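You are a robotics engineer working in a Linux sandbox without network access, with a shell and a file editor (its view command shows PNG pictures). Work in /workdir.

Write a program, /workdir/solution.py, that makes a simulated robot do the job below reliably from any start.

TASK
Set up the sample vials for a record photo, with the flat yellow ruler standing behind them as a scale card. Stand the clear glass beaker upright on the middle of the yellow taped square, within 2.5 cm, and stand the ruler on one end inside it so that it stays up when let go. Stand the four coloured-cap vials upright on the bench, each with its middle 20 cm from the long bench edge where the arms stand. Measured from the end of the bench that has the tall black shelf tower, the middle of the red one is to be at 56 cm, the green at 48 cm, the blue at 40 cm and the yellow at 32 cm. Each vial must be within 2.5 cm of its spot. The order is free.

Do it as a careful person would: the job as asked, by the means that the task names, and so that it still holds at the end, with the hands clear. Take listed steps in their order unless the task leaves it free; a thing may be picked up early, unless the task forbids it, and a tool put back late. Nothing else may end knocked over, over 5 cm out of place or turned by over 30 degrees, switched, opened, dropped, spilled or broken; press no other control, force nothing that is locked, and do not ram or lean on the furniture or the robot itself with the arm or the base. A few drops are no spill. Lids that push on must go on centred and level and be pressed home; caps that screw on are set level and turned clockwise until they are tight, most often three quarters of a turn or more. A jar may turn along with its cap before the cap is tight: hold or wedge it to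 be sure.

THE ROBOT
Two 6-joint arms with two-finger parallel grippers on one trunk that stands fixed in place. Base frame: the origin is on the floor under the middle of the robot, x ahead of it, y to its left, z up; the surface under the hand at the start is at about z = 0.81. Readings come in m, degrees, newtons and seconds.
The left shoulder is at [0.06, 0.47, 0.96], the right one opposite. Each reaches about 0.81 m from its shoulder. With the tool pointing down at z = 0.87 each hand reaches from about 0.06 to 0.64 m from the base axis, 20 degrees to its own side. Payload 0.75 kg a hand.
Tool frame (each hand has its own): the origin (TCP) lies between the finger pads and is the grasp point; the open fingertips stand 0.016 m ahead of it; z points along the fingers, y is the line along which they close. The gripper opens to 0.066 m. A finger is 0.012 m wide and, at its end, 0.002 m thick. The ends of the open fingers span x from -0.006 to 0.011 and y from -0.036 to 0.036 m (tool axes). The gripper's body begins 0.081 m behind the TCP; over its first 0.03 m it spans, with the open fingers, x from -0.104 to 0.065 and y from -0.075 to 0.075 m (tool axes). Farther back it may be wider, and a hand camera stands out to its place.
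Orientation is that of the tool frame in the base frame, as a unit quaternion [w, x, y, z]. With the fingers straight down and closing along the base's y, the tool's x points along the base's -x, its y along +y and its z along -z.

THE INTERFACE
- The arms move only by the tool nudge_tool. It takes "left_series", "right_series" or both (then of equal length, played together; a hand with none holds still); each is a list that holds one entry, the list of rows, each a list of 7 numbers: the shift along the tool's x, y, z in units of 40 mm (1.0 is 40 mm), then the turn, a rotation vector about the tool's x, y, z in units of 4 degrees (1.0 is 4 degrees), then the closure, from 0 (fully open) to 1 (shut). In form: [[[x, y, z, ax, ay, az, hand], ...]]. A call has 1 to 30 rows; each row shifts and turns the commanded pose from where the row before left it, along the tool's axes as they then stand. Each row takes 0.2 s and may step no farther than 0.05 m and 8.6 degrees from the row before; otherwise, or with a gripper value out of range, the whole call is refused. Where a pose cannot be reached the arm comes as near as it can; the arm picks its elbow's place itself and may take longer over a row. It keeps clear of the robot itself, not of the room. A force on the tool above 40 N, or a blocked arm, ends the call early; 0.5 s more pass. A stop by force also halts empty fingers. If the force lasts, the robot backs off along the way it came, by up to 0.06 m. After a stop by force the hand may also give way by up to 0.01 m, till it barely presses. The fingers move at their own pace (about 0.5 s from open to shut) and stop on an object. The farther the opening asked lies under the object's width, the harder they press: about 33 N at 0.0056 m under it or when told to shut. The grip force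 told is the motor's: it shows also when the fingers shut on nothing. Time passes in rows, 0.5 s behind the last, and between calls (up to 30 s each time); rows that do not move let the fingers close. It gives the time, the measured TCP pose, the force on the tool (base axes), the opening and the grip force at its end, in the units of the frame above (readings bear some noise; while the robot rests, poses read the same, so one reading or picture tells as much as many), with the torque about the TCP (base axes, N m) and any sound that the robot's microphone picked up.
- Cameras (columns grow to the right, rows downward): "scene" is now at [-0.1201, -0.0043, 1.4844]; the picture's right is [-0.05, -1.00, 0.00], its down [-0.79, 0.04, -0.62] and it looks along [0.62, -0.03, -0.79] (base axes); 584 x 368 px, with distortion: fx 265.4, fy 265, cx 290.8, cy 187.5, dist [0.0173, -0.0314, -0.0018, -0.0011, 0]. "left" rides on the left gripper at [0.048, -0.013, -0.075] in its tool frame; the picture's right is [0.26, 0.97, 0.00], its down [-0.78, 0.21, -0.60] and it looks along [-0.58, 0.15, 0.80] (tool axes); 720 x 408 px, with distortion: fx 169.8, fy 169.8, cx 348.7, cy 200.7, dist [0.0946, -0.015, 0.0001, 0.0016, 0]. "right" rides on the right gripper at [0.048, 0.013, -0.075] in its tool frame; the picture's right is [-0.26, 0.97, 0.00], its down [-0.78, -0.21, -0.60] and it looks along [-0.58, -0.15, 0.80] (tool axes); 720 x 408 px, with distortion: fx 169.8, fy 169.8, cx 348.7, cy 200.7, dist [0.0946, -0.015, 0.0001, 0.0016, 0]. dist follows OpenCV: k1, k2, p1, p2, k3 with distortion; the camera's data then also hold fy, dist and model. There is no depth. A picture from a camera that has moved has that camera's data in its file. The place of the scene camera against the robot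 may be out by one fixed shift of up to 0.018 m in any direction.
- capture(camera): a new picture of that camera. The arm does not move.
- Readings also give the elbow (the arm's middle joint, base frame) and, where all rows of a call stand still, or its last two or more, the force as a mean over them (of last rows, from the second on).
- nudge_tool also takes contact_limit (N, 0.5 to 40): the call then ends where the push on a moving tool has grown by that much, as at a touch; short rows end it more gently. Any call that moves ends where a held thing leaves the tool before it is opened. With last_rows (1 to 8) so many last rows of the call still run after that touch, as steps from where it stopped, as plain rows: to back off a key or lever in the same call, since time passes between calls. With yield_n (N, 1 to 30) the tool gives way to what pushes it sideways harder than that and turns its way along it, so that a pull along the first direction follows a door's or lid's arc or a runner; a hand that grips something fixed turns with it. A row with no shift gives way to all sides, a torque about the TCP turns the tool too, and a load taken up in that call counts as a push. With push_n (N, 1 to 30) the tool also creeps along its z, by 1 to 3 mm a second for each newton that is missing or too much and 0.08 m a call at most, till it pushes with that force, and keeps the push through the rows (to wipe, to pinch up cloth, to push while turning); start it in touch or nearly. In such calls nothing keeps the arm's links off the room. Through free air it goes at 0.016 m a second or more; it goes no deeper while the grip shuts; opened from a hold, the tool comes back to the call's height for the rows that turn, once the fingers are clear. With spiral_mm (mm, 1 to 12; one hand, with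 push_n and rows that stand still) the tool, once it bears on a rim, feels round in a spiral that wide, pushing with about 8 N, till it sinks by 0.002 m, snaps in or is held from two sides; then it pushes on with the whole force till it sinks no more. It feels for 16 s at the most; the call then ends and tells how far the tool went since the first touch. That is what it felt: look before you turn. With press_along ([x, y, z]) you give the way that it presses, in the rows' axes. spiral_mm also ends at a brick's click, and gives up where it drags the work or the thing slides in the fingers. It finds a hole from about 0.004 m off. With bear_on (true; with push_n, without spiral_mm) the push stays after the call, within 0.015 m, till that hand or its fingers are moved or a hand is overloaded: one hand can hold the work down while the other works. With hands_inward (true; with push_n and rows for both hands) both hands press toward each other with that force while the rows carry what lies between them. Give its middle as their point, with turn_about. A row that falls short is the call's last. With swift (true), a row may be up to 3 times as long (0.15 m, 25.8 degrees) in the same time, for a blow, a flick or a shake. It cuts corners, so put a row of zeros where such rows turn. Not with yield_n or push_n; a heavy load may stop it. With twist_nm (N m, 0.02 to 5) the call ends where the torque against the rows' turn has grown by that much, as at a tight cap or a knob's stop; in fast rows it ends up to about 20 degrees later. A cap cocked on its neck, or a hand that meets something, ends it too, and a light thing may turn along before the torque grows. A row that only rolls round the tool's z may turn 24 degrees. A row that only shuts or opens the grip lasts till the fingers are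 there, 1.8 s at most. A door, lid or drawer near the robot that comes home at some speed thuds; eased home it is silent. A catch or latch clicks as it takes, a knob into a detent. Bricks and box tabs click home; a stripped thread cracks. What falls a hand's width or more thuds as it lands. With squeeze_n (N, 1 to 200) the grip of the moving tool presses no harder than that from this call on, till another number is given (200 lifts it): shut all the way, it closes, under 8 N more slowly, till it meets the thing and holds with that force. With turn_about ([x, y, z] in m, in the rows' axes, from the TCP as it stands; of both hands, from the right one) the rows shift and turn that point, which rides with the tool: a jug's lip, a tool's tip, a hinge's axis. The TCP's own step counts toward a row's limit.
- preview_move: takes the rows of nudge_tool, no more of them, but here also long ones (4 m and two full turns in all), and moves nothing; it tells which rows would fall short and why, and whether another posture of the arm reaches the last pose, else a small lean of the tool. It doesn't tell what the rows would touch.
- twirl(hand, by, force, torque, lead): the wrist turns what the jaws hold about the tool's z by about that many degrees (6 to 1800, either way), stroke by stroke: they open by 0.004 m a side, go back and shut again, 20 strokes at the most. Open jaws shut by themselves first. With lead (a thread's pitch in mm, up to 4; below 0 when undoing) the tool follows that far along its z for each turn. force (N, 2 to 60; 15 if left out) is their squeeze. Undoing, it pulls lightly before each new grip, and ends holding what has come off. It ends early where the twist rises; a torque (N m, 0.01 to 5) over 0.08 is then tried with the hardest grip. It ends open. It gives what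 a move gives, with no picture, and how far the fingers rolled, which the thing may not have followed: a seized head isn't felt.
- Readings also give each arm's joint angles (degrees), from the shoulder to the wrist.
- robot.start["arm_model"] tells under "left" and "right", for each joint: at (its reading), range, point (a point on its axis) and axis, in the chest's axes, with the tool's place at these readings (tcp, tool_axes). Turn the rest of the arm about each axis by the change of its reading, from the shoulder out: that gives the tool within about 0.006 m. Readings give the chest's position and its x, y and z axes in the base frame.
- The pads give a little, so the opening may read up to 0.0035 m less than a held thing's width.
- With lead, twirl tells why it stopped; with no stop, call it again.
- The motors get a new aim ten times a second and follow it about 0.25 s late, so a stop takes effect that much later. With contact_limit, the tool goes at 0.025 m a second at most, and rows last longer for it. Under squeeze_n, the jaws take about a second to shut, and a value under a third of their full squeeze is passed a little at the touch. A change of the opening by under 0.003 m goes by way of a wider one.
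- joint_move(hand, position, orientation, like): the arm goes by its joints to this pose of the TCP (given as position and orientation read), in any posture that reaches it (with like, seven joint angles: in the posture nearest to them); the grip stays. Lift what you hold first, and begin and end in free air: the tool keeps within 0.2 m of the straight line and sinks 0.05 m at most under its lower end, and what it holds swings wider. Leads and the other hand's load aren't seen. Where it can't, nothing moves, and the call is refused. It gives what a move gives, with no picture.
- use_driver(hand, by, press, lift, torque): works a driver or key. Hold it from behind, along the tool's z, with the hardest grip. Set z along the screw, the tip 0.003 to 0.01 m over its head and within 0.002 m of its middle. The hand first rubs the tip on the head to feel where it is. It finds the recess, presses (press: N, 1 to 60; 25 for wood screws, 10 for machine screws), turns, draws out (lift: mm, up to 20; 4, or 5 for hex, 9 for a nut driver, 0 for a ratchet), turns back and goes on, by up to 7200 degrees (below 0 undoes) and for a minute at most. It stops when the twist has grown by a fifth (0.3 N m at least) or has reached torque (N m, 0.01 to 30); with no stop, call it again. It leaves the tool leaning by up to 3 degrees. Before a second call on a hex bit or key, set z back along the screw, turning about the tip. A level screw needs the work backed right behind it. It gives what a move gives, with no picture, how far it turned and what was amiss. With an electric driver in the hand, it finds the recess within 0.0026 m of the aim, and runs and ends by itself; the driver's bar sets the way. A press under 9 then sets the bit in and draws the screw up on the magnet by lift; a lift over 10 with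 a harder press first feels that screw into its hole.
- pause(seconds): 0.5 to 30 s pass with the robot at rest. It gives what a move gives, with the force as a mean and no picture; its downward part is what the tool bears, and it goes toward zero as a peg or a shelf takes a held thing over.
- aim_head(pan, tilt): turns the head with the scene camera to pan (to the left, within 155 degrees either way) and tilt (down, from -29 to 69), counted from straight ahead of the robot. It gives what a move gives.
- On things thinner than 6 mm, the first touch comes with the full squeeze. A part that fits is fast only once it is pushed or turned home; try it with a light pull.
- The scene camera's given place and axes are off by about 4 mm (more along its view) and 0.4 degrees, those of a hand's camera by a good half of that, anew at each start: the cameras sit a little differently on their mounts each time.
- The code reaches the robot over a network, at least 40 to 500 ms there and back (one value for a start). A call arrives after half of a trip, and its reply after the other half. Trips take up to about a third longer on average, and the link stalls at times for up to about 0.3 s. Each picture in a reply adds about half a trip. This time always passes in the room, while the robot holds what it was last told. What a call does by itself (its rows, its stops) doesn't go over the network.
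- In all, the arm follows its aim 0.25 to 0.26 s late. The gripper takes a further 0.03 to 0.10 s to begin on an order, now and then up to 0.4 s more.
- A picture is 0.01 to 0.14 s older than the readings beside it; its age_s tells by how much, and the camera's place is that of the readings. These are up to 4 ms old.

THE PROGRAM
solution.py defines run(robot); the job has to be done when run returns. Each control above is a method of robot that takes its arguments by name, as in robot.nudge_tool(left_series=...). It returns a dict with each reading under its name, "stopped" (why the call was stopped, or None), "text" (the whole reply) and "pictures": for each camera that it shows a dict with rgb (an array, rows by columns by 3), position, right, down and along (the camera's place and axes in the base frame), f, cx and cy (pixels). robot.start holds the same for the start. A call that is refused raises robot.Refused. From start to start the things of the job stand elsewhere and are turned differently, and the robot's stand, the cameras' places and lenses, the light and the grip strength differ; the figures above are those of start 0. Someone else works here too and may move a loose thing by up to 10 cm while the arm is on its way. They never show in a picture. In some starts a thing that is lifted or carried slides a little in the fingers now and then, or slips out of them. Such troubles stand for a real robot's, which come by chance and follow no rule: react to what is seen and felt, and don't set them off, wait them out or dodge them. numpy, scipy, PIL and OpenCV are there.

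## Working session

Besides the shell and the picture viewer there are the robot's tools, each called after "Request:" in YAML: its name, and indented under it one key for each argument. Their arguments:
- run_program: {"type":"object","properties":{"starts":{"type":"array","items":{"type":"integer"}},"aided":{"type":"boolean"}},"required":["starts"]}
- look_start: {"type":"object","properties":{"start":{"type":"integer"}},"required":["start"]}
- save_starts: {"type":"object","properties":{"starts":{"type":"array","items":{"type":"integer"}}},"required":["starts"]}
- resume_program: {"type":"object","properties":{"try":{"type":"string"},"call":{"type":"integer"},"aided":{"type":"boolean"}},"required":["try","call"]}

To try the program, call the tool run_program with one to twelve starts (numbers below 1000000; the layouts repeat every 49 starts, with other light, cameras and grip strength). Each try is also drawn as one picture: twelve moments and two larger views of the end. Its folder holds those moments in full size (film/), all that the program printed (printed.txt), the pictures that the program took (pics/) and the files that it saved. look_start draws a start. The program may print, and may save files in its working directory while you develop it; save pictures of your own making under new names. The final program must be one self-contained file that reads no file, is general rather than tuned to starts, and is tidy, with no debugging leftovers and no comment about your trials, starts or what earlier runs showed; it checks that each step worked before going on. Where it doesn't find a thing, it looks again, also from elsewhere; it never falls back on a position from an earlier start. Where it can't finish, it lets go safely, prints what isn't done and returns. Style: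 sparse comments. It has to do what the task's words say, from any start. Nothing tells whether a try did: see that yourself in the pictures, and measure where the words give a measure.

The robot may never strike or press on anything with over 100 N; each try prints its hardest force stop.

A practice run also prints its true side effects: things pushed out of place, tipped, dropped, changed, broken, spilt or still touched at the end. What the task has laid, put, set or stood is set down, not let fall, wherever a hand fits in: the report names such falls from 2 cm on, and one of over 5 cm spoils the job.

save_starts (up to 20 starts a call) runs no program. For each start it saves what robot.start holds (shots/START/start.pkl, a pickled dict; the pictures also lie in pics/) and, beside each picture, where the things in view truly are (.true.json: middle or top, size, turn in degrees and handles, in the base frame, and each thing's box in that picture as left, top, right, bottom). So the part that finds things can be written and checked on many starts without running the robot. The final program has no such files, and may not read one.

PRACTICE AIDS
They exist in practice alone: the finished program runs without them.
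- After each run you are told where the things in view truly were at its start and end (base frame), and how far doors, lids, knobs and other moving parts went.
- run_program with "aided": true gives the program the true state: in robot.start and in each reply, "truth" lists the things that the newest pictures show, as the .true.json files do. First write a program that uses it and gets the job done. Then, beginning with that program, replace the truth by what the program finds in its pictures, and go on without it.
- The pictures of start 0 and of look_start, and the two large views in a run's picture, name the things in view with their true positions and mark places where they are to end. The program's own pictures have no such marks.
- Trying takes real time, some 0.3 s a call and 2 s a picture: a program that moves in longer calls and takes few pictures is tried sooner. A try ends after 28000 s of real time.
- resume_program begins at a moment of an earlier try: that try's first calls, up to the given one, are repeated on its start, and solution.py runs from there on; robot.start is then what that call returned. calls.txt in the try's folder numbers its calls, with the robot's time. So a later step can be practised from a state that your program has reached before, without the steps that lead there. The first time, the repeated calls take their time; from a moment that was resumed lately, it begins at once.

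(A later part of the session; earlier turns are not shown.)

```bash
cd /workdir; cat src/c_plan.py src/d_hand.py
```

```text
def box_points(low, high, step):
    spans = [np.linspace(a, b, int(np.ceil((b - a) / step)) + 1) for a, b in zip(low, high)]
    points = np.array(list(itertools.product(*spans)))
    return points[(np.isclose(points, low) | np.isclose(points, high)).any(1)]


def cylinder_points(radius, height, step=0.005):
    ring = radius * heading(np.linspace(0, 2 * np.pi, int(6.3 * radius / step) + 1, endpoint=False))
    return np.vstack([ring + level * UP for level in np.linspace(0, height, int(height / step) + 1)])


BODY = box_points([-0.104, -0.075, -0.150], [0.065, 0.075, -0.081], 0.010)
SHAPES = {"beaker": cylinder_points(BEAKER_R + 0.002, BEAKER_H),
          "ruler": box_points([-RULER_L / 2, -RULER_W / 2, 0], [RULER_L / 2, RULER_W / 2, 0], 0.006),
          **{colour: cylinder_points(VIAL_R, VIAL_H) for colour in HUES}}
JAWS = {"beaker": 0.028, "ruler": 0.056, **{colour: 0.040 for colour in HUES}}
HELD_WIDTHS = {"beaker": (0.0015, 0.013), "ruler": (0.029, 0.037), **{colour: (0.009, 0.018) for colour in HUES}}
LEAST_GAP, LONGEST_REACH, LEAST_BEND = 0.007, 0.563, np.radians(14)
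LIFT, HOVER = 0.025, 0.055

Plan = collections.namedtuple("Plan", "cost hand name grip pick place")
Lookout = collections.namedtuple("Lookout", "pan x y yaw tilt")
LOOKOUTS = [Lookout(-3, 0.30, 0.41, 45, 42), Lookout(-15, 0.33, 0.27, 10, 25),
            Lookout(12, 0.42, 0.46, 70, 30), Lookout(-28, 0.32, 0.45, 15, 15)]


def gripper_points(opening):
    return np.vstack([finger_points(opening, side, 6).reshape(-1, 3) for side in (-1, 1)] + [BODY])


def lookout_pose(hand, lookout=LOOKOUTS[0]):
    side = 1 if hand == "left" else -1
    return (np.array([lookout.x, lookout.y * side, BENCH_Z + 0.26]),
            tool_axes(np.radians(-lookout.yaw * side), np.radians(lookout.tilt)))


def view_pose(name, grasp):
    """Where the hand's camera has the whole thing in sight above the fingers."""
    ahead = grasp[1][:, 2] * [1, 1, 0]
    return shifted(grasp, 0.085 * UP - (0.12 if name == "beaker" else 0.05) * ahead)


def vial_grips():
    for tilt in np.radians([0, 10, 20, 28, 35, 40, 45]):
        axes = tool_axes(0.0, tilt)
        yield ((tilt - 0.35) / 0.5) ** 2, (0.032 * UP - 0.006 * axes[:, 2], axes)


def fallen_vial_grips():
    """Grips by the fingers' corner on the bench's side; the vial's x points down while it lies."""
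    for tilt, flipped in ((52, False), (56, False), (44, True), (40, True)):
        axes = tool_axes(0.0, np.radians(tilt)) @ turn(UP * np.pi * flipped)
        corner = np.array([FINGER[0, 2 if flipped else 1], 0, TIP])
        yield 0.0, (np.array([VIAL_R - 0.001, 0, 0.021]) - axes @ corner, axes)


def beaker_grips():
    """Pinches of the wall at the rim, shallower as the tool leans so the fingers clear the rim."""
    for (tilt, depth), side in itertools.product(
            ((15, 0.023), (25, 0.021), (35, 0.018), (43, 0.016), (50, 0.014), (56, 0.012)), (1, -1)):
        axes = tool_axes(0.0, np.radians(tilt))
        corner = np.array([0.42 * depth * np.tan(np.radians(tilt + 11)), side * (BEAKER_R - 0.002), BEAKER_H - depth])
        yield ((tilt - 15) / 22) ** 2 + 0.2 * (side < 0), (corner - axes @ [FINGER[0, 2], 0, TIP], axes)


def ruler_grips():
    """Grips across the ruler with the fingertips on the bench; the ruler's +x end will be on top."""
    for tilt, along in itertools.product(np.radians([0, 8, 16, 24]), (0.0, -0.02, 0.02)):
        axes = tool_axes(0.0, tilt)
        tip = np.array([along, 0, FINGER[0, 2] * np.sin(tilt) - RULER_T / 2])
        yield (tilt / 0.25) ** 2 + (along / 0.02) ** 2, (tip - TIP * axes[:, 2], axes)


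def insertion(beaker, yaw, lean):
    """The ruler's poses: short of the beaker, over it, inside it, on its floor, leaning."""
    steep = min(lean, np.radians(12))
    over = standing_ruler(beaker, yaw, steep, BEAKER_H + 0.025)
    over = shifted(over, 0.007 * heading(yaw))
    inside = standing_ruler(beaker, yaw, min(lean, np.radians(17)), 0.02)
    return [shifted(over, -0.07 * heading(yaw)), over, inside,
            shifted(inside, -0.02 * UP), standing_ruler(beaker, yaw, lean)]


class Planner:
    """Chooses hands, grips and paths that stay within easy reach and clear of the things."""

    def __init__(self, world):
        self.world = world

    def obstacles(self, without=None):
        names = [name for name in SHAPES if name in self.world.placed and name != without]
        return cKDTree(np.vstack([carried(self.world.frame(name), SHAPES[name]) for name in names] + [-UP]))

    @staticmethod
    def crowding(tree, poses, shape):
        gap = min(tree.query(carried(pose, shape), distance_upper_bound=0.03)[0].min() for pose in poses)
        return np.inf if gap < LEAST_GAP else (max(0.025 - gap, 0) / 0.008) ** 2

    def strain(self, hand, poses):
        arm = self.world.arms[hand]
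        reach = max(np.linalg.norm(arm.wrist(*pose)) for pose in poses)
        if reach > LONGEST_REACH:
            return np.inf
        bend = min(arm.bend(*pose) for pose in poses)
        if bend < LEAST_BEND:
            return np.inf
        return (max(reach - 0.50, 0) / 0.03) ** 2 + (max(0.5 - bend, 0) / 0.25) ** 2

    def joints_along(self, hand, q, waypoints):
        """The joints at the end of a path, or None if the arm cannot follow it smoothly."""
        arm = self.world.arms[hand]
        for pose in trace(waypoints, 0.03):
            q = self.world.joints_for(hand, *pose, q)
            if (q[4] < LEAST_BEND - 0.05 or np.linalg.norm(arm.wrist(*pose)) > LONGEST_REACH + 0.008
                    or (q < arm.range[:, 0] + 0.08).any() or (q > arm.range[:, 1] - 0.08).any()):
                return None
        return q

    def route(self, hand, q, start, goal, shape, tree):
        """The lowest and straightest clear path: its waypoints and the joints at its end."""
        across = unit(np.cross(UP, goal[0] - start[0]))
        floor = min(start[0][2], goal[0][2])
        best = (np.inf, None, None)
        swing = turn(UP * wrap(facing(goal) - facing(start)))
        midway = (blend(start, goal, 0.5)[1], swing @ start[1], swing.T @ goal[1])
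        for lift, aside, order in itertools.product((0, 0.035, 0.085, 0.14), (0, -0.05, 0.05, -0.1, 0.1), range(3)):
            cost = 50 * lift + 8 * abs(aside) + 0.3 * order
            if cost >= best[0] or (order and np.allclose(midway[1], goal[1], atol=0.15)):
                continue
            a, b = (shifted(pose, max(floor + lift - pose[0][2], 0) * UP) for pose in (start, goal))
            waypoints = [start, a, ((a[0] + b[0]) / 2 + aside * across, midway[order]), b, goal]
            cost += self.crowding(tree, trace(waypoints, 0.012), shape)
            end = self.joints_along(hand, q, waypoints) if cost < best[0] else None
            if end is not None:
                best = (cost, waypoints, end)
        return best[1:]

    def stances(self, hand, name, grip, frames, shape, tree):
        """The frames at which the hand can have the thing in this grip, with their costs, best first."""
        arm, found = self.world.arms[hand], []
        for frame in frames:
            grasp = compose(frame, grip)
            cost = self.strain(hand, [grasp, shifted(grasp, HOVER * UP)])
            if cost < np.inf and carried(grasp, BODY)[:, 2].min() > BENCH_Z + 0.010:
                cost += (wrap(facing(grasp) - arm.azimuth(grasp[0])) / 1.3) ** 2
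                found.append((cost + self.crowding(tree, [grasp, shifted(grasp, HOVER * UP)], shape), frame))
        return sorted((f for f in found if f[0] < np.inf), key=lambda f: f[0])

    def upright_frames(self, hand, xy):
        azimuth = self.world.arms[hand].azimuth(xy)
        return [(on_bench(xy), turn(UP * (azimuth + yaw))) for yaw in np.radians(np.arange(-168, 181, 12))]

    def carries(self, name, goal, start=None):
        """Ways to take a vial or the beaker and stand it on the goal, cheapest first."""
        tree, plans = self.obstacles(name), []
        if tree.query(on_bench(goal) + SHAPES[name])[0].min() < LEAST_GAP:
            return []
        fallen = start is None and self.world.lying.get(name) is not None
        grips = beaker_grips if name == "beaker" else fallen_vial_grips if fallen else vial_grips
        start = self.world.belief[name] if start is None else start
        shape = gripper_points(JAWS[name])
        for hand, (cost, grip) in itertools.product(HANDS, grips()):
            frames = [self.world.frame(name)] if fallen else self.upright_frames(hand, start)
            picks = self.stances(hand, name, grip, frames, shape, tree)
            places = self.stances(hand, name, grip, self.upright_frames(hand, goal), shape, tree) if picks else []
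            for (a, pick), (b, place) in itertools.product(picks[:4], places[:4]):
                ends = compose(pick, grip), compose(place, grip)
                between = 0.2 * self.strain(hand, [blend(*ends, share) for share in (0.25, 0.5, 0.75)])
                if between < np.inf or fallen:
                    plans.append(Plan(cost + a + b + min(between, 3), hand, name, grip, pick, place))
        return sorted(plans, key=lambda plan: plan.cost)

    def ruler_plans(self):
        """Ways to take the ruler; each place is the yaw and the lean at which it is let go."""
        world, tree, plans = self.world, self.obstacles("ruler"), []
        middle, axes = world.frame("ruler")
        beaker, back = world.belief["beaker"], world.belief["bench"][2]
        shape = gripper_points(JAWS["ruler"])
        for hand, (cost, grip) in itertools.product(HANDS, ruler_grips()):
            frames = [(middle, axes @ turn(UP * yaw)) for yaw in (0, np.pi)]
            picks, places = self.stances(hand, "ruler", grip, frames, shape, tree), []
            for yaw, lean in itertools.product(np.radians(np.arange(-64, 65, 8)), np.radians([26, 21, 16, 11])):
                poses = [compose(frame, grip) for frame in insertion(beaker, back + yaw, lean)]
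                strain = self.strain(hand, poses) if picks else np.inf
                if strain < np.inf:
                    places.append((strain + self.crowding(tree, poses[-2:], shape) + (yaw / 0.6) ** 2
                                   + ((0.46 - lean) / 0.13) ** 2, (back + yaw, lean)))
            places = sorted((p for p in places if p[0] < np.inf), key=lambda p: p[0])
            plans += [Plan(cost + a + b, hand, "ruler", grip, pick, place)
                      for (a, pick), (b, place) in itertools.product(picks, places[:3])]
        return sorted(plans, key=lambda plan: plan.cost)

    def loaded_shape(self, name, grip):
        return np.vstack([gripper_points(0.02), (SHAPES[name] - grip[0]) @ grip[1]])

    def workable(self, plan):
        """Whether the arm can follow the plan from its parking place to the release."""
        hand, name, world = plan.hand, plan.name, self.world
        grasp = compose(plan.pick, plan.grip)
        view = view_pose(name, grasp)
        _, q = self.route(hand, world.posture[hand], lookout_pose(hand), view,
                          gripper_points(JAWS[name]), self.obstacles())
        if name == "ruler":
            lifted = shifted(grasp, HOVER * UP)
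            ending = [compose(frame, plan.grip) for frame in insertion(world.belief["beaker"], *plan.place)]
        else:
            lifted, release = shifted(grasp, LIFT * UP), compose(plan.place, plan.grip)
            ending = [shifted(release, LIFT * UP), release, shifted(release, HOVER * UP)]
        if q is not None:
            q = self.joints_along(hand, q, [view, grasp, lifted])
        if q is not None:
            _, q = self.route(hand, q, lifted, ending[0], self.loaded_shape(name, plan.grip), self.obstacles(name))
        return q is not None and self.joints_along(hand, q, ending) is not None

    def first_workable(self, plans):
        return next((plan for plan in plans[:30] if self.workable(plan)), None)

    def free_spots(self, name):
        """Places between the arms, in front of the row, where the thing can be put for a while."""
        tree, bench = self.obstacles(name), self.world.belief["bench"]
        spots = [np.array([bench[0] + depth, y]) for depth in (0.08, 0.14, 0.20, 0.25) for y in np.arange(-2, 3) * 0.06]
        return [spot for spot in spots if tree.query(on_bench(spot) + SHAPES[name])[0].min() > 0.03]

    def carry(self, name, goal):
        """The best plan to the goal, or to a spot from which the other hand can finish."""
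        direct = self.first_workable(self.carries(name, goal))
        if direct and direct.cost < 9:
            return direct
        relays = []
        for spot in self.free_spots(name):
            second = self.carries(name, goal, spot)
            if second and np.linalg.norm(spot - self.world.belief[name][:2]) > 0.03:
                relays += [plan._replace(cost=plan.cost + second[0].cost + 4) for plan in self.carries(name, spot)[:2]]
        relay = self.first_workable(sorted(relays, key=lambda plan: plan.cost))
        return min(filter(None, (direct, relay)), key=lambda plan: plan.cost, default=None)


class Hand:
    """Moves one arm along true poses, making up for the sag and friction of its joints."""

    LAG = np.radians([[-0.15, 0.0, -0.3, -0.3, -0.2, -0.3], [0.15, 0.0, 0.9, 0.3, 0.7, 0.3]])
    SHOULDER_LAG_PER_M = np.radians(6.0)

    def __init__(self, robot, world, name):
        self.robot, self.world, self.name, self.arm = robot, world, name, world.arms[name]
        self.closure, self.learnt, self.trail = 0.0, np.zeros((2, 6)), []
        self.read(robot.start)
        self.command = self.reading

    def read(self, reply):
        w, *xyz = reply[self.name + "_orientation"]
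        self.reading = np.array(reply[self.name + "_position"]), Rotation.from_quat([*xyz, w]).as_matrix()
        self.joints = reply[self.name + "_joint angles"]
        self.q = self.arm.solve(*self.reading, np.radians(self.joints)[Arm.JOINTS])
        self.opening = reply[self.name + "_gripper_width"]
        self.world.note_posture(self.name, self.q)

    @property
    def pose(self):
        return self.world.hand_pose(self.name, self.q)

    def aim(self, q, way):
        """The pose to command so that joints moving in the given ways (0: at rest) come to q."""
        rising, falling = self.LAG + self.learnt
        falling[1] += self.SHOULDER_LAG_PER_M * np.linalg.norm(self.arm.wrist(*self.arm.pose(q))[:2])
        return self.arm.pose(q - (rising + falling) / 2 + way * (falling - rising) / 2)

    def send(self, aims, closures=None):
        rows = []
        for aim, closure in zip(aims, closures or itertools.repeat(self.closure)):
            for pose in trace([self.command, aim], 0.036):
                shift, axes = relative(self.command, pose)
                rows.append([*(shift / 0.04).tolist(), *(np.degrees(turn_of(axes)) / 4).tolist(), float(closure)])
                self.command, self.closure = pose, closure
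        for first in range(0, len(rows), 30):
            reply = self.robot.nudge_tool(**{self.name + "_series": [rows[first:first + 30]]})
            self.read(reply)
            if reply["stopped"]:
                self.command = self.reading
                raise Trouble(f"the {self.name} arm was stopped: {reply['stopped']}")

    def follow(self, waypoints, step=0.022, learn=0.3):
        """Goes through the waypoints, then rests with the joints' friction unloaded."""
        q, anchor, way, aims = self.q, self.q, np.zeros(6), []
        for pose in trace([self.pose] + waypoints, step):
            self.trail.append(pose)
            q = self.world.joints_for(self.name, *pose, q)
            moved = np.abs(q - anchor) > 0.0012
            way, anchor = np.where(moved, np.sign(q - anchor), way), np.where(moved, q, anchor)
            aims += [self.aim(q, way)] if aims else [self.aim(self.q, way), self.aim(q, way)]
        self.send(aims + aims[-1:] * 3 + [self.aim(q, 0)])
        if np.abs(self.q - q).max() > 0.2:
            raise Trouble(f"the {self.name} arm did not follow its path")
        miss = np.clip(self.q - q, -0.02, 0.02)
        self.learnt = np.clip(self.learnt + learn * np.array([way > 0, way < 0]) * miss, -0.03, 0.03)

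    def retrace(self):
        """Goes back along the trail, to the last pose that lies clear above its beginning."""
        misses = [np.linalg.norm(p - self.pose[0]) + 0.25 * np.linalg.norm(turn_of(R @ self.pose[1].T))
                  for p, R in self.trail]
        way_back = self.trail[:np.argmin(misses)][::-1]
        self.follow([pose for pose in way_back if np.linalg.norm(pose[0] - self.trail[0][0]) > 0.012])

    def holds(self, name):
        return self.closure > 0.99 and HELD_WIDTHS[name][0] <= self.opening <= HELD_WIDTHS[name][1]

    def settle(self, pose, tolerance=0.002):
        for _ in range(4):
            shift, axes = relative(self.pose, pose)
            if np.linalg.norm(shift) < tolerance and np.linalg.norm(turn_of(axes)) < 0.025:
                return
            self.follow([pose], 0.008, 0.7)

    def touch_down(self, pose, margin=0.015):
        """Lowers the tool past the pose until something bears it."""
        for depth in np.arange(0.006, margin + 0.006, 0.004):
            target = shifted(pose, -depth * UP)
            self.follow([target], 0.005, 0.0)
            if self.pose[0][2] > target[0][2] + 0.0035:
                return
        raise Trouble(f"the {self.name} hand felt nothing beneath it")

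    def set_jaws(self, opening, rows=1):
        """Opens or shuts the fingers while the arm rests where it is."""
        closures = np.linspace(self.closure, 1 - opening / OPEN, rows + 1)[1:].tolist()
        self.send([self.aim(self.q, 0)] * (rows + 2), closures + closures[-1:] * 2)

    def jump(self, pose):
        """Goes by the joints, which also brings the commanded pose back in step."""
        q = self.world.joints_for(self.name, *pose, self.arm.zero)
        self.command = self.aim(q, 0)
        *xyz, w = Rotation.from_matrix(self.command[1]).as_quat().tolist()
        like = np.insert(np.degrees(q), 2, 0.0).tolist()
        self.read(self.robot.joint_move(hand=self.name, position=self.command[0].tolist(),
                                        orientation=[w, *xyz], like=like))
```

```bash
cd /workdir; cat src/e_job.py; cat dev/build.py dev/wrap.py dev/rep.py dev/mo.py dev/ed.py dev/rd.py
```

```text
class Job:
    ORDER = ("beaker", "ruler", "blue", "yellow", "green", "red")
    MOST_MOVES, MOST_FAILURES = 30, 6

    def __init__(self, robot):
        self.robot, self.world = robot, World(robot.start)
        self.planner = Planner(self.world)
        self.hands = {name: Hand(robot, self.world, name) for name in HANDS}
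        self.failures = collections.Counter()
        self.mishaps = (Trouble, robot.Refused)

    def look(self, camera):
        data = self.robot.capture(camera=camera)["pictures"][camera]
        return self.world.admit(camera, data, OPEN if camera == "scene" else self.hands[camera].opening)

    def survey(self):
        """Finds everything anew, with both hands out of the way."""
        world = self.world
        scene = self.look("scene")
        if "square" not in world.placed:
            world.find_square(scene)
        if "ruler" not in world.placed:
            world.find_lying_ruler(scene)
        for colour in set(HUES) - world.placed:
            world.find_vial([scene], colour)
        world.track(scene)
        views = [scene]
        for hand in reversed(HANDS):
            views.append(self.look(hand))
            world.track(views[-1])
        if "square" in world.placed and "bench" not in world.placed:
            world.find_bench(scene, views[1:])
            for view in views:
                world.track(view)
        for view in views:
            world.repose(view)
        for colour in HUES:
            world.find_vial(views, colour)
        world.find_beaker(views)
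        if not world.find_standing_ruler(views):
            world.find_lying_ruler(scene)
        for view in views:
            world.track(view, ["ruler"])

    def turn_head(self, pan):
        self.robot.aim_head(pan=pan, tilt=50)
        self.world.belief.fade("scene", 0.9, World.SCENE)

    def survey_from(self, lookout):
        self.turn_head(lookout.pan)
        for hand in self.hands.values():
            with contextlib.suppress(*self.mishaps):
                self.travel(hand, lookout_pose(hand.name, lookout), gripper_points(OPEN), step=0.03)
        self.survey()
        self.turn_head(LOOKOUTS[0].pan)
        for hand in self.hands.values():
            self.park(hand)

    def goal(self, name):
        if name == "beaker":
            return self.world.belief["square"][:2]
        bench = self.world.belief["bench"]
        return bench[:2] + (turn(UP * bench[2]) @ [ROW_FROM_EDGE, ROW_FROM_END[name], 0])[:2]

    def is_done(self, name, tolerance=0.011):
        world = self.world
        if not {name, "square", "bench"} <= world.placed:
            return False
        if name == "ruler":
            return world.ruler_stands()
        if name == "beaker":
            tolerance = max(tolerance, 0.021 if self.is_done("ruler") else 0.014)
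        return world.lying.get(name) is None and np.linalg.norm(world.belief[name][:2] - self.goal(name)) < tolerance

    def travel(self, hand, goal, shape, without=None, step=0.022):
        waypoints, _ = self.planner.route(hand.name, hand.q, hand.pose, goal, shape, self.planner.obstacles(without))
        if waypoints is None:
            raise Trouble(f"the {hand.name} hand has no clear way")
        hand.follow(waypoints[1:], step)

    def park(self, hand):
        goal = lookout_pose(hand.name)
        try:
            self.travel(hand, goal, gripper_points(hand.opening), step=0.03)
        except self.mishaps:
            back = -0.06 * unit(hand.arm.wrist(*hand.pose) * [1, 1, 0])
            with contextlib.suppress(*self.mishaps):
                hand.follow([shifted(hand.pose, back + max(goal[0][2] - hand.pose[0][2], 0) * UP)], 0.012)
        hand.jump(goal)
        hand.set_jaws(OPEN)

    def confirm(self, hand, name, reach=0.007):
        """Looks through the hand's camera; the thing has to be where it is believed to be."""
        world, picture = self.world, self.look(hand.name)
        world.loosen(name)
        seen = world.track(picture)
        if not (world.track_beaker(picture, reach) if name == "beaker" else seen.get(name, 0) > 0.5):
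            world.loosen(hand.name, np.radians([0.7] * 6))
            raise Trouble("it is not where it was")

    def take(self, hand, plan):
        """Closes in on the thing by sight and grips it. Gives the tool's pose in the thing's frame."""
        name, world = plan.name, self.world
        stance = relative(world.frame(name), plan.pick)

        def grasp():
            return compose(compose(world.frame(name), stance), plan.grip)

        self.travel(hand, view_pose(name, grasp()), gripper_points(OPEN), step=0.03)
        self.confirm(hand, name, 0.018)
        hand.set_jaws(JAWS[name])
        hand.follow([shifted(grasp(), HOVER * UP)], 0.015)
        self.confirm(hand, name)
        hand.settle(shifted(grasp(), 0.045 * UP), 0.004)
        if name == "ruler":
            hand.follow([shifted(grasp(), 0.012 * UP)], 0.008)
            self.confirm(hand, name)
            hand.settle(shifted(grasp(), 0.010 * UP))
            hand.touch_down(grasp())
        else:
            hand.follow([grasp()], 0.008)
            self.confirm(hand, name)
            hand.settle(grasp())
        grip = relative(compose(world.frame(name), stance), hand.pose)
        hand.trail = [hand.pose]
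        hand.set_jaws(0.0, 6)
        self.check_hold(hand, name)
        return grip

    @staticmethod
    def check_hold(hand, name):
        if not hand.holds(name):
            raise Trouble(f"the {hand.name} hand has no proper hold of it")

    def move(self, hand, plan):
        """Takes a vial or the beaker and stands it on the plan's place."""
        name, world = plan.name, self.world
        self.take(hand, plan)
        world.placed.discard(name)
        hand.follow([shifted(hand.pose, LIFT * UP)], 0.008)
        self.check_hold(hand, name)
        self.look(hand.name)
        release = compose(plan.place, plan.grip)
        self.travel(hand, shifted(release, LIFT * UP), self.planner.loaded_shape(name, plan.grip), name, 0.015)
        self.check_hold(hand, name)
        world.track(self.look(hand.name))
        hand.settle(shifted(release, 0.015 * UP), 0.003)
        hand.touch_down(release)
        world.stand(name, plan.place[0])

    def stand_ruler(self, hand, plan):
        world = self.world
        grip = self.take(hand, plan)
        world.put_ruler(relative(grip, (np.zeros(3), np.eye(3))), [0.006, 0.001, 0.001, 0.01, 0.05, 0.03], hand.name)
        hand.follow([shifted(hand.pose, HOVER * UP)], 0.008)
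        self.check_hold(hand, "ruler")
        held = lambda: relative(world.ruler_pose(), hand.pose)
        stages = lambda: [compose(frame, held()) for frame in insertion(world.belief["beaker"], *plan.place)]
        self.travel(hand, stages()[0], self.planner.loaded_shape("ruler", grip), "ruler", 0.018)
        for _ in range(2):
            world.loosen_grip()
            for camera in (hand.name, "scene"):
                if world.track(self.look(camera)).get("ruler", 0) < 0.3:
                    raise Trouble("it is not in the hand as it was")
            hand.follow(stages()[1:2], 0.012)
        hand.settle(stages()[1], 0.003)
        hand.follow(stages()[2:3], 0.008)
        hand.touch_down(stages()[3])
        hand.follow([shifted(stages()[4], (hand.pose[0][2] - stages()[3][0][2]) * UP)], 0.006, 0.0)
        world.put_ruler(world.ruler_pose(), [0.01] * 3 + [0.1] * 3)

    def attempt(self, plan):
        """Carries out a plan. If it goes wrong, what is still held goes back where it was."""
        hand, name, world = self.hands[plan.hand], plan.name, self.world
        try:
            (self.stand_ruler if name == "ruler" else self.move)(hand, plan)
        except self.mishaps as trouble:
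            print(f"{name}: {trouble}")
            self.failures[name] += 1
            world.placed.discard(name)
            if hand.holds(name):
                with contextlib.suppress(*self.mishaps):
                    hand.retrace()
                    hand.touch_down(hand.trail[0], 0.03)
        world.ruler_hand = None
        with contextlib.suppress(*self.mishaps):
            hand.set_jaws(max(JAWS[name], hand.opening), 5)
            hand.follow([shifted(hand.pose, -0.06 * hand.pose[1][:, 2] if name == "ruler" else HOVER * UP)], 0.008)
        self.park(hand)

    def next_plan(self):
        if not {"square", "bench"} <= self.world.placed:
            return None
        for name in sorted(self.ORDER, key=lambda name: self.failures[name] // 3):
            if name not in self.world.placed or self.is_done(name) or self.failures[name] >= self.MOST_FAILURES:
                continue
            if name != "ruler":
                plan = self.planner.carry(name, self.goal(name))
            else:
                plan = self.is_done("beaker") and self.planner.first_workable(self.planner.ruler_plans())
            if plan:
                return plan
        return None

    def find_work(self):
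        """The next plan, after looking from elsewhere too while something is missing or undone."""
        self.survey()
        plan = self.next_plan()
        for lookout in LOOKOUTS[1:]:
            if plan or all(map(self.is_done, self.ORDER)):
                break
            self.survey_from(lookout)
            plan = self.next_plan()
        return plan

    def prepare(self):
        """Parks the hands, and learns the arms' errors from there and from their first pictures."""
        world = self.world
        first = [world.admit(hand, self.robot.start["pictures"][hand]) for hand in HANDS]
        self.turn_head(LOOKOUTS[0].pan)
        for hand in self.hands.values():
            hand.jump(lookout_pose(hand.name))
        self.survey()
        for picture in first:
            world.note_posture(picture.camera, picture.joints)
            world.track(picture)

    def run(self):
        try:
            self.prepare()
            plan = self.find_work()
            for _ in range(self.MOST_MOVES):
                if plan is None:
                    break
                self.attempt(plan)
                plan = self.find_work()
        except self.mishaps as trouble:
            print(f"giving up: {trouble}")
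        undone = [name if name in SHAPES.keys() - HUES else name + " vial"
                  for name in self.ORDER if not self.is_done(name, 0.021)]
        print("not in place: " + ", ".join(undone) if undone else "everything is in place")


def run(robot):
    Job(robot).run()
import sys,glob
src=''.join(open(f).read() for f in sorted(glob.glob('/workdir/src/*.py')))
if 'final' not in sys.argv:
    p=open('/workdir/dev/p1.py').read(); d=p[p.index('def desc'):p.index('if __name__')]
    src+=open('/workdir/dev/wrap.py').read().replace('OVERLAY\n',open('/workdir/dev/ov.py').read()).replace('DESC\n',d)
    for x in sys.argv[1:]: src+=open(x).read()
open('/workdir/solution.py','w').write(src); compile(src,'s','exec')
import dis,builtins,types
ns={}; code=compile(''.join(open(f).read() for f in sorted(glob.glob('/workdir/src/*.py'))),'s','exec'); exec(code,ns)
def walk(c):
    for i in dis.get_instructions(c):
        if i.opname=='LOAD_GLOBAL' and i.argval not in ns and not hasattr(builtins,i.argval): print('UNDEFINED',i.argval,c.co_name)
    for k in c.co_consts:
        if isinstance(k,types.CodeType): walk(k)
walk(code); print('built',src.count('\n'),'lines')


# ---- development logging ----
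import pickle, traceback, time as _time
np.set_printoptions(precision=1, suppress=True, linewidth=220)
_LOG=[]; _T=open('trace.txt','w'); _S={'n':0,'truth':None}
def _p(*a): _T.write(' '.join(map(str,a))+'\n'); _T.flush()
class _R:
    def __init__(s,r): s._r=r; s.start=r.start; s.Refused=r.Refused; _LOG.append(('start',{},r.start))
    def __getattr__(s,n):
        f=getattr(s._r,n)
        def g(**k):
            o=f(**k); _LOG.append((n,k,o)); _S['n']+=1
            if 'left_position' in o: _S['last']=o
            if o.get('stopped'): _p('   STOP',o['text'][:400])
            if n=='capture' and o.get('truth'): _p('      T',' '.join(f"{t['name'][-5:]}{(np.array(t['centre'])*1e3).round().astype(int)}t{t.get('tilt')}" for t in o['truth'] if 'centre' in t and t['name'] in('sample vial','lab beaker','ruler') and (t.get('tilt') or t['foot_top_z'][0]>.8125)))
            if n=='capture': _S['rgb']=o['pictures'][k['camera']]['rgb']; _S['truth']=o.get('truth')
            return o
        return g
def _wrap(cls,name,after):
    f=getattr(cls,name)
    def g(s,*a,**k):
        r=f(s,*a,**k); after(s,r,*a,**k); return r
    setattr(cls,name,g)
def _follow(s,r,way,*a,**k):
    p,R=s.pose; o=_S['last']
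    _p(f"  #{_S['n']} {s.name[0]} to",(way[-1][0]*1e3).round(),'err',(p-way[-1][0])*1e3,'rot %.1f'%np.degrees(np.linalg.norm(turn_of(R@way[-1][1].T))),'F',np.array(o[s.name+'_contact_force']).round(),'w %.1f'%(s.opening*1e3),a)
    _LOG.append(('follow',dict(hand=s.name,q=s.q,goal=s.world.joints_for(s.name,*way[-1],s.q),learnt=s.learnt.copy(),args=a),{}))
_wrap(Hand,'follow',_follow)
_wrap(Hand,'set_jaws',lambda s,r,o,*a:_p(f"  #{_S['n']} {s.name[0]} jaws {o} -> {s.opening*1e3:.1f}",_S['last'][s.name+'_finger_force'],(s.pose[0]*1e3)))
OVERLAY
def _look(s,r,c): r.rgb=_S['rgb']; r.n=_S['n']; _LOG.append(('look',dict(world=pickle.dumps({k:(v.__dict__ if k=='belief' else v) for k,v in s.world.__dict__.items() if k not in('arms',)}),opening=getattr(r,'opening',0)),{}))
_wrap(Job,'look',_look)
def _save(w,p):
    if hasattr(p,'rgb'): cv2.imwrite(f'ov{p.n:03d}_{p.camera}.jpg',overlay(w,p,p.rgb,2)[...,::-1])
def _track(s,r,p,*a): _p(f'  #{getattr(p,"n",0)} see {p.camera}',' '.join(f'{k[:2]}{v:.1f}' for k,v in r.items())); _save(s,p)
_wrap(World,'track',_track)
_wrap(World,'track_beaker',lambda s,r,p,*a:(_p('     beaker',r,s.belief['beaker']*1e3,'score %.2f'%beaker_score(p,on_bench(s.belief['beaker'])[None])[0]),_save(s,p)))
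def _survey(s,r,*a):
    w=s.world; _p('SURVEY t=%.0f'%_S['last']['time_s'],' '.join(f"{n[:3]}{(w.belief[n][:3 if n=='ruler' else 2]*1e3).round()}{'L' if w.lying.get(n) is not None else ''}" for n in sorted(w.placed)),'ruler',np.degrees(w.belief['ruler'][3:]) if 'ruler' in w.placed else None,'benchyaw %.1f'%np.degrees(w.belief['bench'][2]) if 'bench' in w.placed else '')
_wrap(Job,'survey',_survey)
DESC
_wrap(Job,'next_plan',lambda s,r,*a:_p('PLAN',desc(s.world,r or None)))
_print=print
def print(*a): _p('PRINT',*a); _print(*a)
_run=run
def run(robot):
    try: _run(_R(robot))
    except Exception: _p(traceback.format_exc()); print('CRASH',traceback.format_exc()[-300:])
    finally: pickle.dump(_LOG,open('log.pkl','wb'))
# short report of a run: plans, troubles, true tilts in hand
import sys,glob,re
for d in sorted(glob.glob(f'/workdir/runs/{sys.argv[1]}*')):
    L=open(d+'/trace.txt').read().split('\n'); out=[]
    for i,l in enumerate(L):
        if l.startswith('PLAN'): out.append(' '.join(l.split()[1:4]))
        if l.startswith(('PRINT','   STOP','Trace')): out.append('** '+[x for x in L[:i] if x.startswith('  #')][-1].split()[0]+' '+l.strip()[:110])
        for m in re.finditer(r'(eaker|vial)\[[^\]]*\]t(\d+)',l):
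            if int(m[2])>3: out.append(f'({m[1][0]}{m[2]})')
    print(d.split('/')[-1],' | '.join(out))
import sys,glob,cv2
exec(open('rd.py').read())
run=glob.glob(f'/workdir/runs/{sys.argv[1]}*')[0]; cols=int(sys.argv[2]); scale=float(sys.argv[3])
ims=[]; crop=None; C=None
for n in sys.argv[4:]:
    if ',' in n: crop=[int(v)*2 for v in n.split(',')]; continue
    raw=n.endswith('r'); n=n.rstrip('r')
    f=glob.glob(f'{run}/ov{int(n):03d}_*.jpg')
    if f and not raw: im=cv2.imread(f[0])[...,::-1].copy()
    else:
        if C is None: st,C,X=load(sys.argv[1])
        im=cv2.resize(list(C[int(n)][2]['pictures'].values())[0]['rgb'],None,fx=2,fy=2,interpolation=cv2.INTER_CUBIC)
    if crop: im=im[crop[1]:crop[3],crop[0]:crop[2]].copy()
    cv2.putText(im,n,(10,40),0,1.3,(0,255,0),2); ims.append(im)
mosaic(ims,cols,'a.png',scale)
def sub(f,*pairs):
    p='/workdir/src/'+f; s=open(p).read()
    for a,b in zip(pairs[::2],pairs[1::2]):
        assert s.count(a)==1,(f,s.count(a),a)
        s=s.replace(a,b)
    open(p,'w').write(s)
def cut(f,a,b,new):
    p='/workdir/src/'+f; s=open(p).read(); i=s.index(a); j=s.index(b,i) if b else len(s)
    open(p,'w').write(s[:i]+new+s[j:])
import sys,pickle
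exec(open('../src/a_base.py').read()+open('../src/b_world.py').read()+open('../src/c_plan.py').read()); exec(open('ov.py').read())
from lib import mosaic
np.set_printoptions(precision=1,suppress=True,linewidth=200)
def load(run):
    import glob
    L=pickle.load(open(glob.glob(f'/workdir/runs/{run}*/log.pkl')[0],'rb')); C=[None]; X={}
    for e in L[1:]:
        if e[0] in('follow','look'): X[len(C)-1]=e[1]
        else: C.append(e)
    return L[0][2],C,X
def restore(st,C,X,n):
    w=World(st); d=pickle.loads(X[n]['world']); w.belief.__dict__.update(d.pop('belief')); w.__dict__.update(d)
    c=C[n][1]['camera']; p=w.admit(c,C[n][2]['pictures'][c],X[n]['opening']); p.rgb=C[n][2]['pictures'][c]['rgb']; return w,p
```

```bash
cd /workdir/dev; ls ../runs | tail -12; grep -n "" ../runs/012_start3/trace.txt | sed -n 1,140p | cut -c1-230
```

```text
010_start2
010_start5
011_start0
011_start11
011_start2
011_start5
012_start1
012_start16
012_start3
012_start4
012_start6
012_start7
1:      T 
2:  #4 see scene sq1.0 ru1.0 re1.0 ye1.0 gr1.0 bl1.0
3:      T 
4:  #5 see right sq1.0 ru1.0 ye1.0 bl1.0
5:      T 
6:  #6 see left sq1.0 ru1.0 re1.0 ye0.0 gr1.0 bl1.0
7:  #4 see scene sq1.0 ru1.0 be1.0 re1.0 ye1.0 gr1.0 bl1.0
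8:  #5 see right sq1.0 ru1.0 be0.8 ye1.0 bl1.0
9:  #6 see left sq1.0 ru1.0 be0.1 re1.0 ye0.0 gr1.0 bl1.0
10:  #4 see scene ru1.0
11:  #5 see right ru1.0
12:  #6 see left ru1.0
13:SURVEY t=6 bea[ 702. -186.] ben[ 279. -445.] blu[ 454. -269.] gre[556. 217.] red[474. 243.] rul[382.  -6. 812.] squ[595. -10.] yel[ 527. -264.] ruler [96.8 -0.   0. ] benchyaw -0.1
14:  #0 see left sq0.0 be0.0 re1.0 gr0.0
15:  #0 see right sq1.0 ru1.0 be0.7 re0.0 ye1.0 bl1.0
16:      T 
17:  #7 see scene sq1.0 ru1.0 be1.0 re1.0 ye1.0 gr1.0 bl1.0
18:      T 
19:  #8 see right sq1.0 ru0.9 be0.5 ye1.0 bl1.0
20:      T 
21:  #9 see left sq1.0 ru1.0 be0.1 re1.0 ye0.0 gr1.0 bl1.0
22:  #7 see scene ru1.0
23:  #8 see right ru0.9
24:  #9 see left ru1.0
25:SURVEY t=6 bea[ 699. -191.] ben[ 279. -450.] blu[ 450. -274.] gre[552. 212.] red[470. 238.] rul[378. -11. 812.] squ[591. -14.] yel[ 523. -270.] ruler [96.7 -0.   0. ] benchyaw -0.5
26:PLAN be:r c9.1 t56 y22 r538 y22 r541
27:  #10 r to [ 609. -242.  991.] err [ 3.2 -3.3  0.8] rot 0.7 F [ 9.  2. -1.] w 66.0 (0.03,)
28:      T 
29:  #11 see right sq1.0 re1.0 gr1.0
30:     beaker True [ 697.4 -190.6] score 0.41
31:  #12 r jaws 0.028 -> 28.0 0.0 [ 612.8 -248.1  991.8]
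32:  #13 r to [ 675. -168.  961.] err [ 0.   0.9 -3.2] rot 0.4 F [13.  4.  0.] w 28.0 (0.015,)
33:      T 
34:  #14 see right gr1.0
35:     beaker True [ 695.2 -191.1] score 0.30
36:  #15 r to [ 672. -168.  951.] err [-0.8 -0.3 -1.1] rot 0.4 F [-12.  -4.  -3.] w 28.0 (0.008, 0.7)
37:  #16 r to [ 672. -168.  906.] err [ 0.1 -0.4 -0.4] rot 0.3 F [ 7.  3. -2.] w 28.0 (0.008,)
38:      T 
39:  #17 see right sq1.0 gr1.0
40:     beaker True [ 696.1 -191.8] score 0.52
41:  #18 r jaws 0.0 -> 6.6 22.7 [ 673.4 -170.3  906.3]
42:  #19 r to [ 673. -170.  931.] err [-0.6  0.1 -3.5] rot 0.5 F [-2.  0. -3.] w 6.1 (0.008,)
43:      T eaker[ 697 -188  879]t2
44:  #21 r to [563.   1. 931.] err [-2.8 -1.2 -6.5] rot 0.9 F [-4. -0. -3.] w 5.3 (0.015,)
45:      T eaker[591 -10 876]t4
46:  #22 see right sq0.8 be0.7 re1.0 gr1.0
47:  #23 r to [563.   1. 921.] err [-0.9 -0.4 -1.6] rot 0.3 F [ 6.  4. -2.] w 5.3 (0.008, 0.7)
48:  #24 r to [563.   1. 900.] err [-0.3  2.5  9.6] rot 0.8 F [-2. -1.  2.] w 5.3 (0.005, 0.0)
49:  #25 r jaws 0.028 -> 28.6 0.0 [562.6   3.3 910.6]
50:  #26 r to [563.   3. 966.] err [-0.4 -0.7 -1. ] rot 0.3 F [14. 10.  0.] w 28.6 (0.008,)
51:  #27 r to [ 300. -410. 1070.] err [ 0.4 -1.1  1.7] rot 0.4 F [ 7. -3.  6.] w 28.6 (0.03,)
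52:  #29 r jaws 0.066 -> 65.9 0.0 [ 300.5 -410.9 1070.7]
53:      T 
54:  #30 see scene sq1.0 ru1.0 be1.0 re1.0 ye1.0 gr1.0 bl1.0
55:      T 
56:  #31 see right sq1.0 ru0.9 be0.4 re0.0 ye1.0 bl1.0
57:      T 
58:  #32 see left sq1.0 ru1.0 be0.1 re1.0 ye0.0 gr1.0 bl1.0
59:  #30 see scene ru1.0
60:  #31 see right ru0.9
61:  #32 see left ru1.0
62:SURVEY t=70 bea[590. -10.] ben[ 277. -450.] blu[ 448. -275.] gre[552. 210.] red[470. 237.] rul[376. -11. 812.] squ[589. -16.] yel[ 521. -270.] ruler [96.6  0.   0. ] benchyaw -0.5
63:PLAN ru:r c4.8 t16 y43 r504 ins31/21
64:  #33 r to [381. -49. 912.] err [ 0.2 -0.7  3.1] rot 0.4 F [0. 1. 0.] w 65.9 (0.03,)
65:      T 
66:  #34 see right sq1.0 ru1.0 be1.0 re1.0
67:  #35 r jaws 0.056 -> 55.9 0.0 [378.3 -49.1 916.4]
68:  #36 r to [379. -35. 882.] err [0.7 1.3 1.7] rot 0.4 F [-1.  1. -2.] w 55.9 (0.015,)
69:      T 
70:  #37 see right sq1.0 ru1.0 be1.0 re1.0
71:  #38 r to [379. -36. 872.] err [-0.1  0.2 -1.1] rot 0.2 F [-5. -5. -4.] w 55.9 (0.008, 0.7)
72:  #39 r to [379. -36. 839.] err [0.5 0.7 2.6] rot 0.2 F [-7. -7. -3.] w 55.9 (0.008,)
73:      T 
74:  #40 see right sq0.5 ru1.0 be0.9 re1.0
75:  #41 r to [378. -36. 837.] err [ 0.5 -0.2  0.4] rot 0.2 F [-4. -6. -4.] w 55.9 (0.008, 0.7)
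76:  #42 r to [378. -36. 821.] err [1.4 0.2 8.4] rot 0.5 F [-10. -11.   2.] w 55.9 (0.005, 0.0)
77:  #43 r jaws 0.0 -> 32.9 26.5 [380.  -35.  830.7]
78:  #44 r to [380. -35. 886.] err [2.6 0.8 1.2] rot 0.4 F [ 0. -0. -2.] w 32.9 (0.008,)
79:  #46 r to [ 537.  -44. 1065.] err [ 2.3 -0.2 -2.1] rot 0.4 F [3. 2. 0.] w 32.9 (0.018,)
80:      T ruler[ 576  -24 1079]t52
81:  #47 see right ru0.0
82:PRINT ruler: it is not in the hand as it was
83:  #49 r to [380. -35. 846.] err [-2.2 -0.6 -1.2] rot 0.2 F [-5. -6. -3.] w 32.9 ()
84:  #50 r to [380. -35. 823.] err [-0.6  1.   5.7] rot 0.8 F [2. 3. 1.] w 32.9 (0.005, 0.0)
85:  #51 r jaws 0.056 -> 56.0 0.1 [379.  -34.2 829.2]
86:  #52 r to [380. -52. 887.] err [-1.3  1.2  0.2] rot 0.6 F [ 4.  4. -1.] w 56.0 (0.008,)
87:  #53 r to [ 300. -410. 1070.] err [ 0.1 -0.8 -0.7] rot 0.4 F [ 4.  2. -3.] w 56.0 (0.03,)
88:  #55 r jaws 0.066 -> 65.8 0.1 [ 300.1 -410.8 1069.4]
89:      T 
90:  #56 see scene sq1.0 ru1.0 be1.0 re1.0 ye1.0 gr1.0 bl1.0
91:      T 
92:  #57 see right sq1.0 ru1.0 be0.6 re0.0 ye1.0 bl1.0
93:      T 
94:  #58 see left sq1.0 ru1.0 be0.1 re1.0 ye0.0 gr1.0 bl1.0
95:  #56 see scene ru1.0
96:  #57 see right ru1.0
97:  #58 see left ru1.0
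98:SURVEY t=141 bea[566.  42.] ben[ 276. -449.] blu[ 448. -274.] gre[552. 210.] red[470. 237.] rul[377. -10. 812.] squ[589. -16.] yel[ 521. -270.] ruler [96.1 -0.   0. ] benchyaw -0.6
99:PLAN be:l c9.0 t56 y21 r504 y9 r554
100:  #59 l to [480. 100. 991.] err [ 1.5 -0.6 -3.9] rot 0.5 F [-0. -1. -2.] w 66.3 (0.03,)
101:      T 
102:  #60 see left sq1.0 be0.0 gr1.0
103:     beaker True [566.9  40.9] score 0.38
104:  #61 l jaws 0.028 -> 27.8 0.0 [473.5  86.3 980.5]
105:  #62 l to [577.  71. 961.] err [ 1.8  0.6 -2. ] rot 0.2 F [ 11. -10.  -0.] w 27.8 (0.015,)
106:      T 
107:  #63 see left sq0.3
108:     beaker True [569.   40.5] score 0.29
109:  #64 l to [579.  71. 951.] err [-0.2 -1.  -4.2] rot 0.3 F [ 9. -9. -3.] w 27.8 (0.008, 0.7)
110:  #65 l to [579.  71. 951.] err [-0.  -0.3  2.3] rot 0.2 F [ 7. -7. -1.] w 27.8 (0.008, 0.7)
111:  #66 l to [579.  71. 906.] err [-1.7 -0.2  0.1] rot 0.2 F [-3.  5. -3.] w 27.8 (0.008,)
112:      T 
113:  #67 see left sq0.8
114:     beaker True [568.1  39.3] score 0.31
115:  #68 l jaws 0.0 -> 7.4 9.0 [577.5  70.2 907.8]
116:  #69 l to [578.  70. 933.] err [-1.7  1.2 -4.9] rot 0.6 F [ 4. -3. -4.] w 7.3 (0.008,)
117:      T eaker[567  49 877]t1
118:  #71 l to [606.  11. 931.] err [-0.6  2.6 -2.8] rot 0.6 F [ 0. -1. -2.] w 7.3 (0.015,)
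119:      T eaker[591  -5 877]t1
120:  #72 see left sq0.9 be0.0
121:  #73 l to [606.  11. 921.] err [-0.5  0.2 -3.2] rot 0.5 F [-6.  6. -4.] w 7.3 (0.008, 0.7)
122:  #74 l to [606.  11. 921.] err [ 0.7 -0.5  0.7] rot 0.3 F [ 4. -4. -2.] w 7.3 (0.008, 0.7)
123:  #75 l to [606.  11. 900.] err [1.9 0.1 8.6] rot 1.1 F [-6.  8.  0.] w 7.2 (0.005, 0.0)
124:  #76 l jaws 0.028 -> 28.1 0.1 [607.8  11.  908.4]
125:  #77 l to [608.  11. 963.] err [-0.3  1.   5.2] rot 0.4 F [-5.  7. -2.] w 28.1 (0.008,)
126:  #78 l to [ 300.  410. 1070.] err [ 0.5  2.4 -0.7] rot 0.3 F [6. 5. 3.] w 28.1 (0.03,)
127:  #80 l jaws 0.066 -> 65.9 0.0 [ 299.3  410.  1068.2]
128:      T 
129:  #81 see scene sq1.0 ru1.0 be1.0 re1.0 ye1.0 gr1.0 bl1.0
130:      T 
131:  #82 see right sq1.0 ru1.0 be0.8 re0.0 ye1.0 bl1.0
132:      T 
133:  #83 see left sq0.9 ru1.0 be0.1 re1.0 gr1.0 bl0.0
134:  #81 see scene ru1.0
135:  #82 see right ru1.0
136:  #83 see left ru1.0
137:SURVEY t=205 bea[594. -16.] ben[ 277. -451.] blu[ 448. -276.] gre[554. 208.] red[472. 235.] rul[379. -11. 812.] squ[590. -18.] yel[ 521. -272.] ruler [95.9 -0.   0. ] benchyaw -0.8
138:PLAN ru:r c4.7 t16 y42 r505 ins23/26
139:  #84 r to [383. -49. 912.] err [-0.6 -0.5  0.2] rot 0.3 F [8. 8. 1.] w 65.8 (0.03,)
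140:      T 
```

```bash
cd /workdir/dev; python3 mo.py 012_start3 2 0.55 46 47 46r 47r 2>&1 | tail -3
```

```text
    im=cv2.resize(list(C[int(n)][2]['pictures'].values())[0]['rgb'],None,fx=2,fy=2,interpolation=cv2.INTER_CUBIC)
                  ~~~~~~~~~~~~~~~~~~~~~~~~~~~~~~~~~~~~~~~^^^
IndexError: list index out of range
```

```bash
cd /workdir/dev; python3 mo.py 012_start3 2 0.55 47 47r 56 30 2>&1 | tail -3; grep -n "T ruler" ../runs/012_start*/trace.txt | head -40
```

```text
../runs/012_start1/trace.txt:92:PRINT ruler: the left arm was stopped: stopped in row 13 (left hand): the held thing left the tool; the commanded pose is now the measured one
../runs/012_start1/trace.txt:124:      T ruler[ 504   -2 1072]t78
../runs/012_start1/trace.txt:126:      T ruler[ 504   -2 1072]t78
../runs/012_start1/trace.txt:129:      T ruler[ 568  -25 1082]t77
../runs/012_start1/trace.txt:131:      T ruler[ 568  -25 1082]t77
../runs/012_start1/trace.txt:142:      T ruler[586 -34 951]t61
../runs/012_start1/trace.txt:144:      T ruler[586 -34 951]t61
../runs/012_start1/trace.txt:146:      T ruler[586 -34 951]t61
../runs/012_start1/trace.txt:154:      T ruler[586 -34 951]t61
../runs/012_start1/trace.txt:158:      T ruler[586 -34 951]t61
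../runs/012_start1/trace.txt:162:      T ruler[586 -34 951]t61
../runs/012_start1/trace.txt:166:      T ruler[586 -34 951]t61  vial[ 407 -263  855]t0
../runs/012_start1/trace.txt:168:      T ruler[586 -34 951]t61  vial[430 -45 853]t1
../runs/012_start1/trace.txt:178:      T ruler[586 -34 951]t61
../runs/012_start1/trace.txt:180:      T ruler[586 -34 951]t61
../runs/012_start1/trace.txt:182:      T ruler[586 -34 951]t61
../runs/012_start1/trace.txt:190:      T ruler[586 -34 951]t61
../runs/012_start1/trace.txt:194:      T ruler[586 -34 951]t61
../runs/012_start1/trace.txt:198:      T ruler[586 -34 951]t61
../runs/012_start1/trace.txt:203:      T ruler[586 -34 951]t61  vial[ 481 -232  860]t0
../runs/012_start1/trace.txt:205:      T ruler[586 -34 951]t61  vial[ 433 -123  861]t0
../runs/012_start1/trace.txt:213:      T ruler[586 -34 951]t61
../runs/012_start1/trace.txt:215:      T ruler[586 -34 951]t61
../runs/012_start1/trace.txt:217:      T ruler[586 -34 951]t61
../runs/012_start1/trace.txt:225:      T ruler[586 -34 951]t61
../runs/012_start1/trace.txt:229:      T ruler[586 -34 951]t61
../runs/012_start1/trace.txt:233:      T ruler[586 -34 951]t61
../runs/012_start1/trace.txt:249:      T ruler[586 -34 951]t61
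../runs/012_start1/trace.txt:251:      T ruler[586 -34 951]t61
../runs/012_start1/trace.txt:253:      T ruler[586 -34 951]t61
../runs/012_start1/trace.txt:261:      T ruler[586 -34 951]t61
../runs/012_start1/trace.txt:265:      T ruler[586 -34 951]t61
../runs/012_start1/trace.txt:269:      T ruler[586 -34 951]t61
../runs/012_start1/trace.txt:284:      T ruler[586 -34 951]t61
../runs/012_start1/trace.txt:286:      T ruler[586 -34 951]t61
../runs/012_start1/trace.txt:288:      T ruler[586 -34 951]t61
../runs/012_start16/trace.txt:84:      T ruler[ 509   41 1084]t78
../runs/012_start16/trace.txt:86:      T ruler[ 509   41 1084]t78
../runs/012_start16/trace.txt:89:      T ruler[ 575   24 1088]t78
../runs/012_start16/trace.txt:91:      T ruler[ 575   24 1088]t78
```

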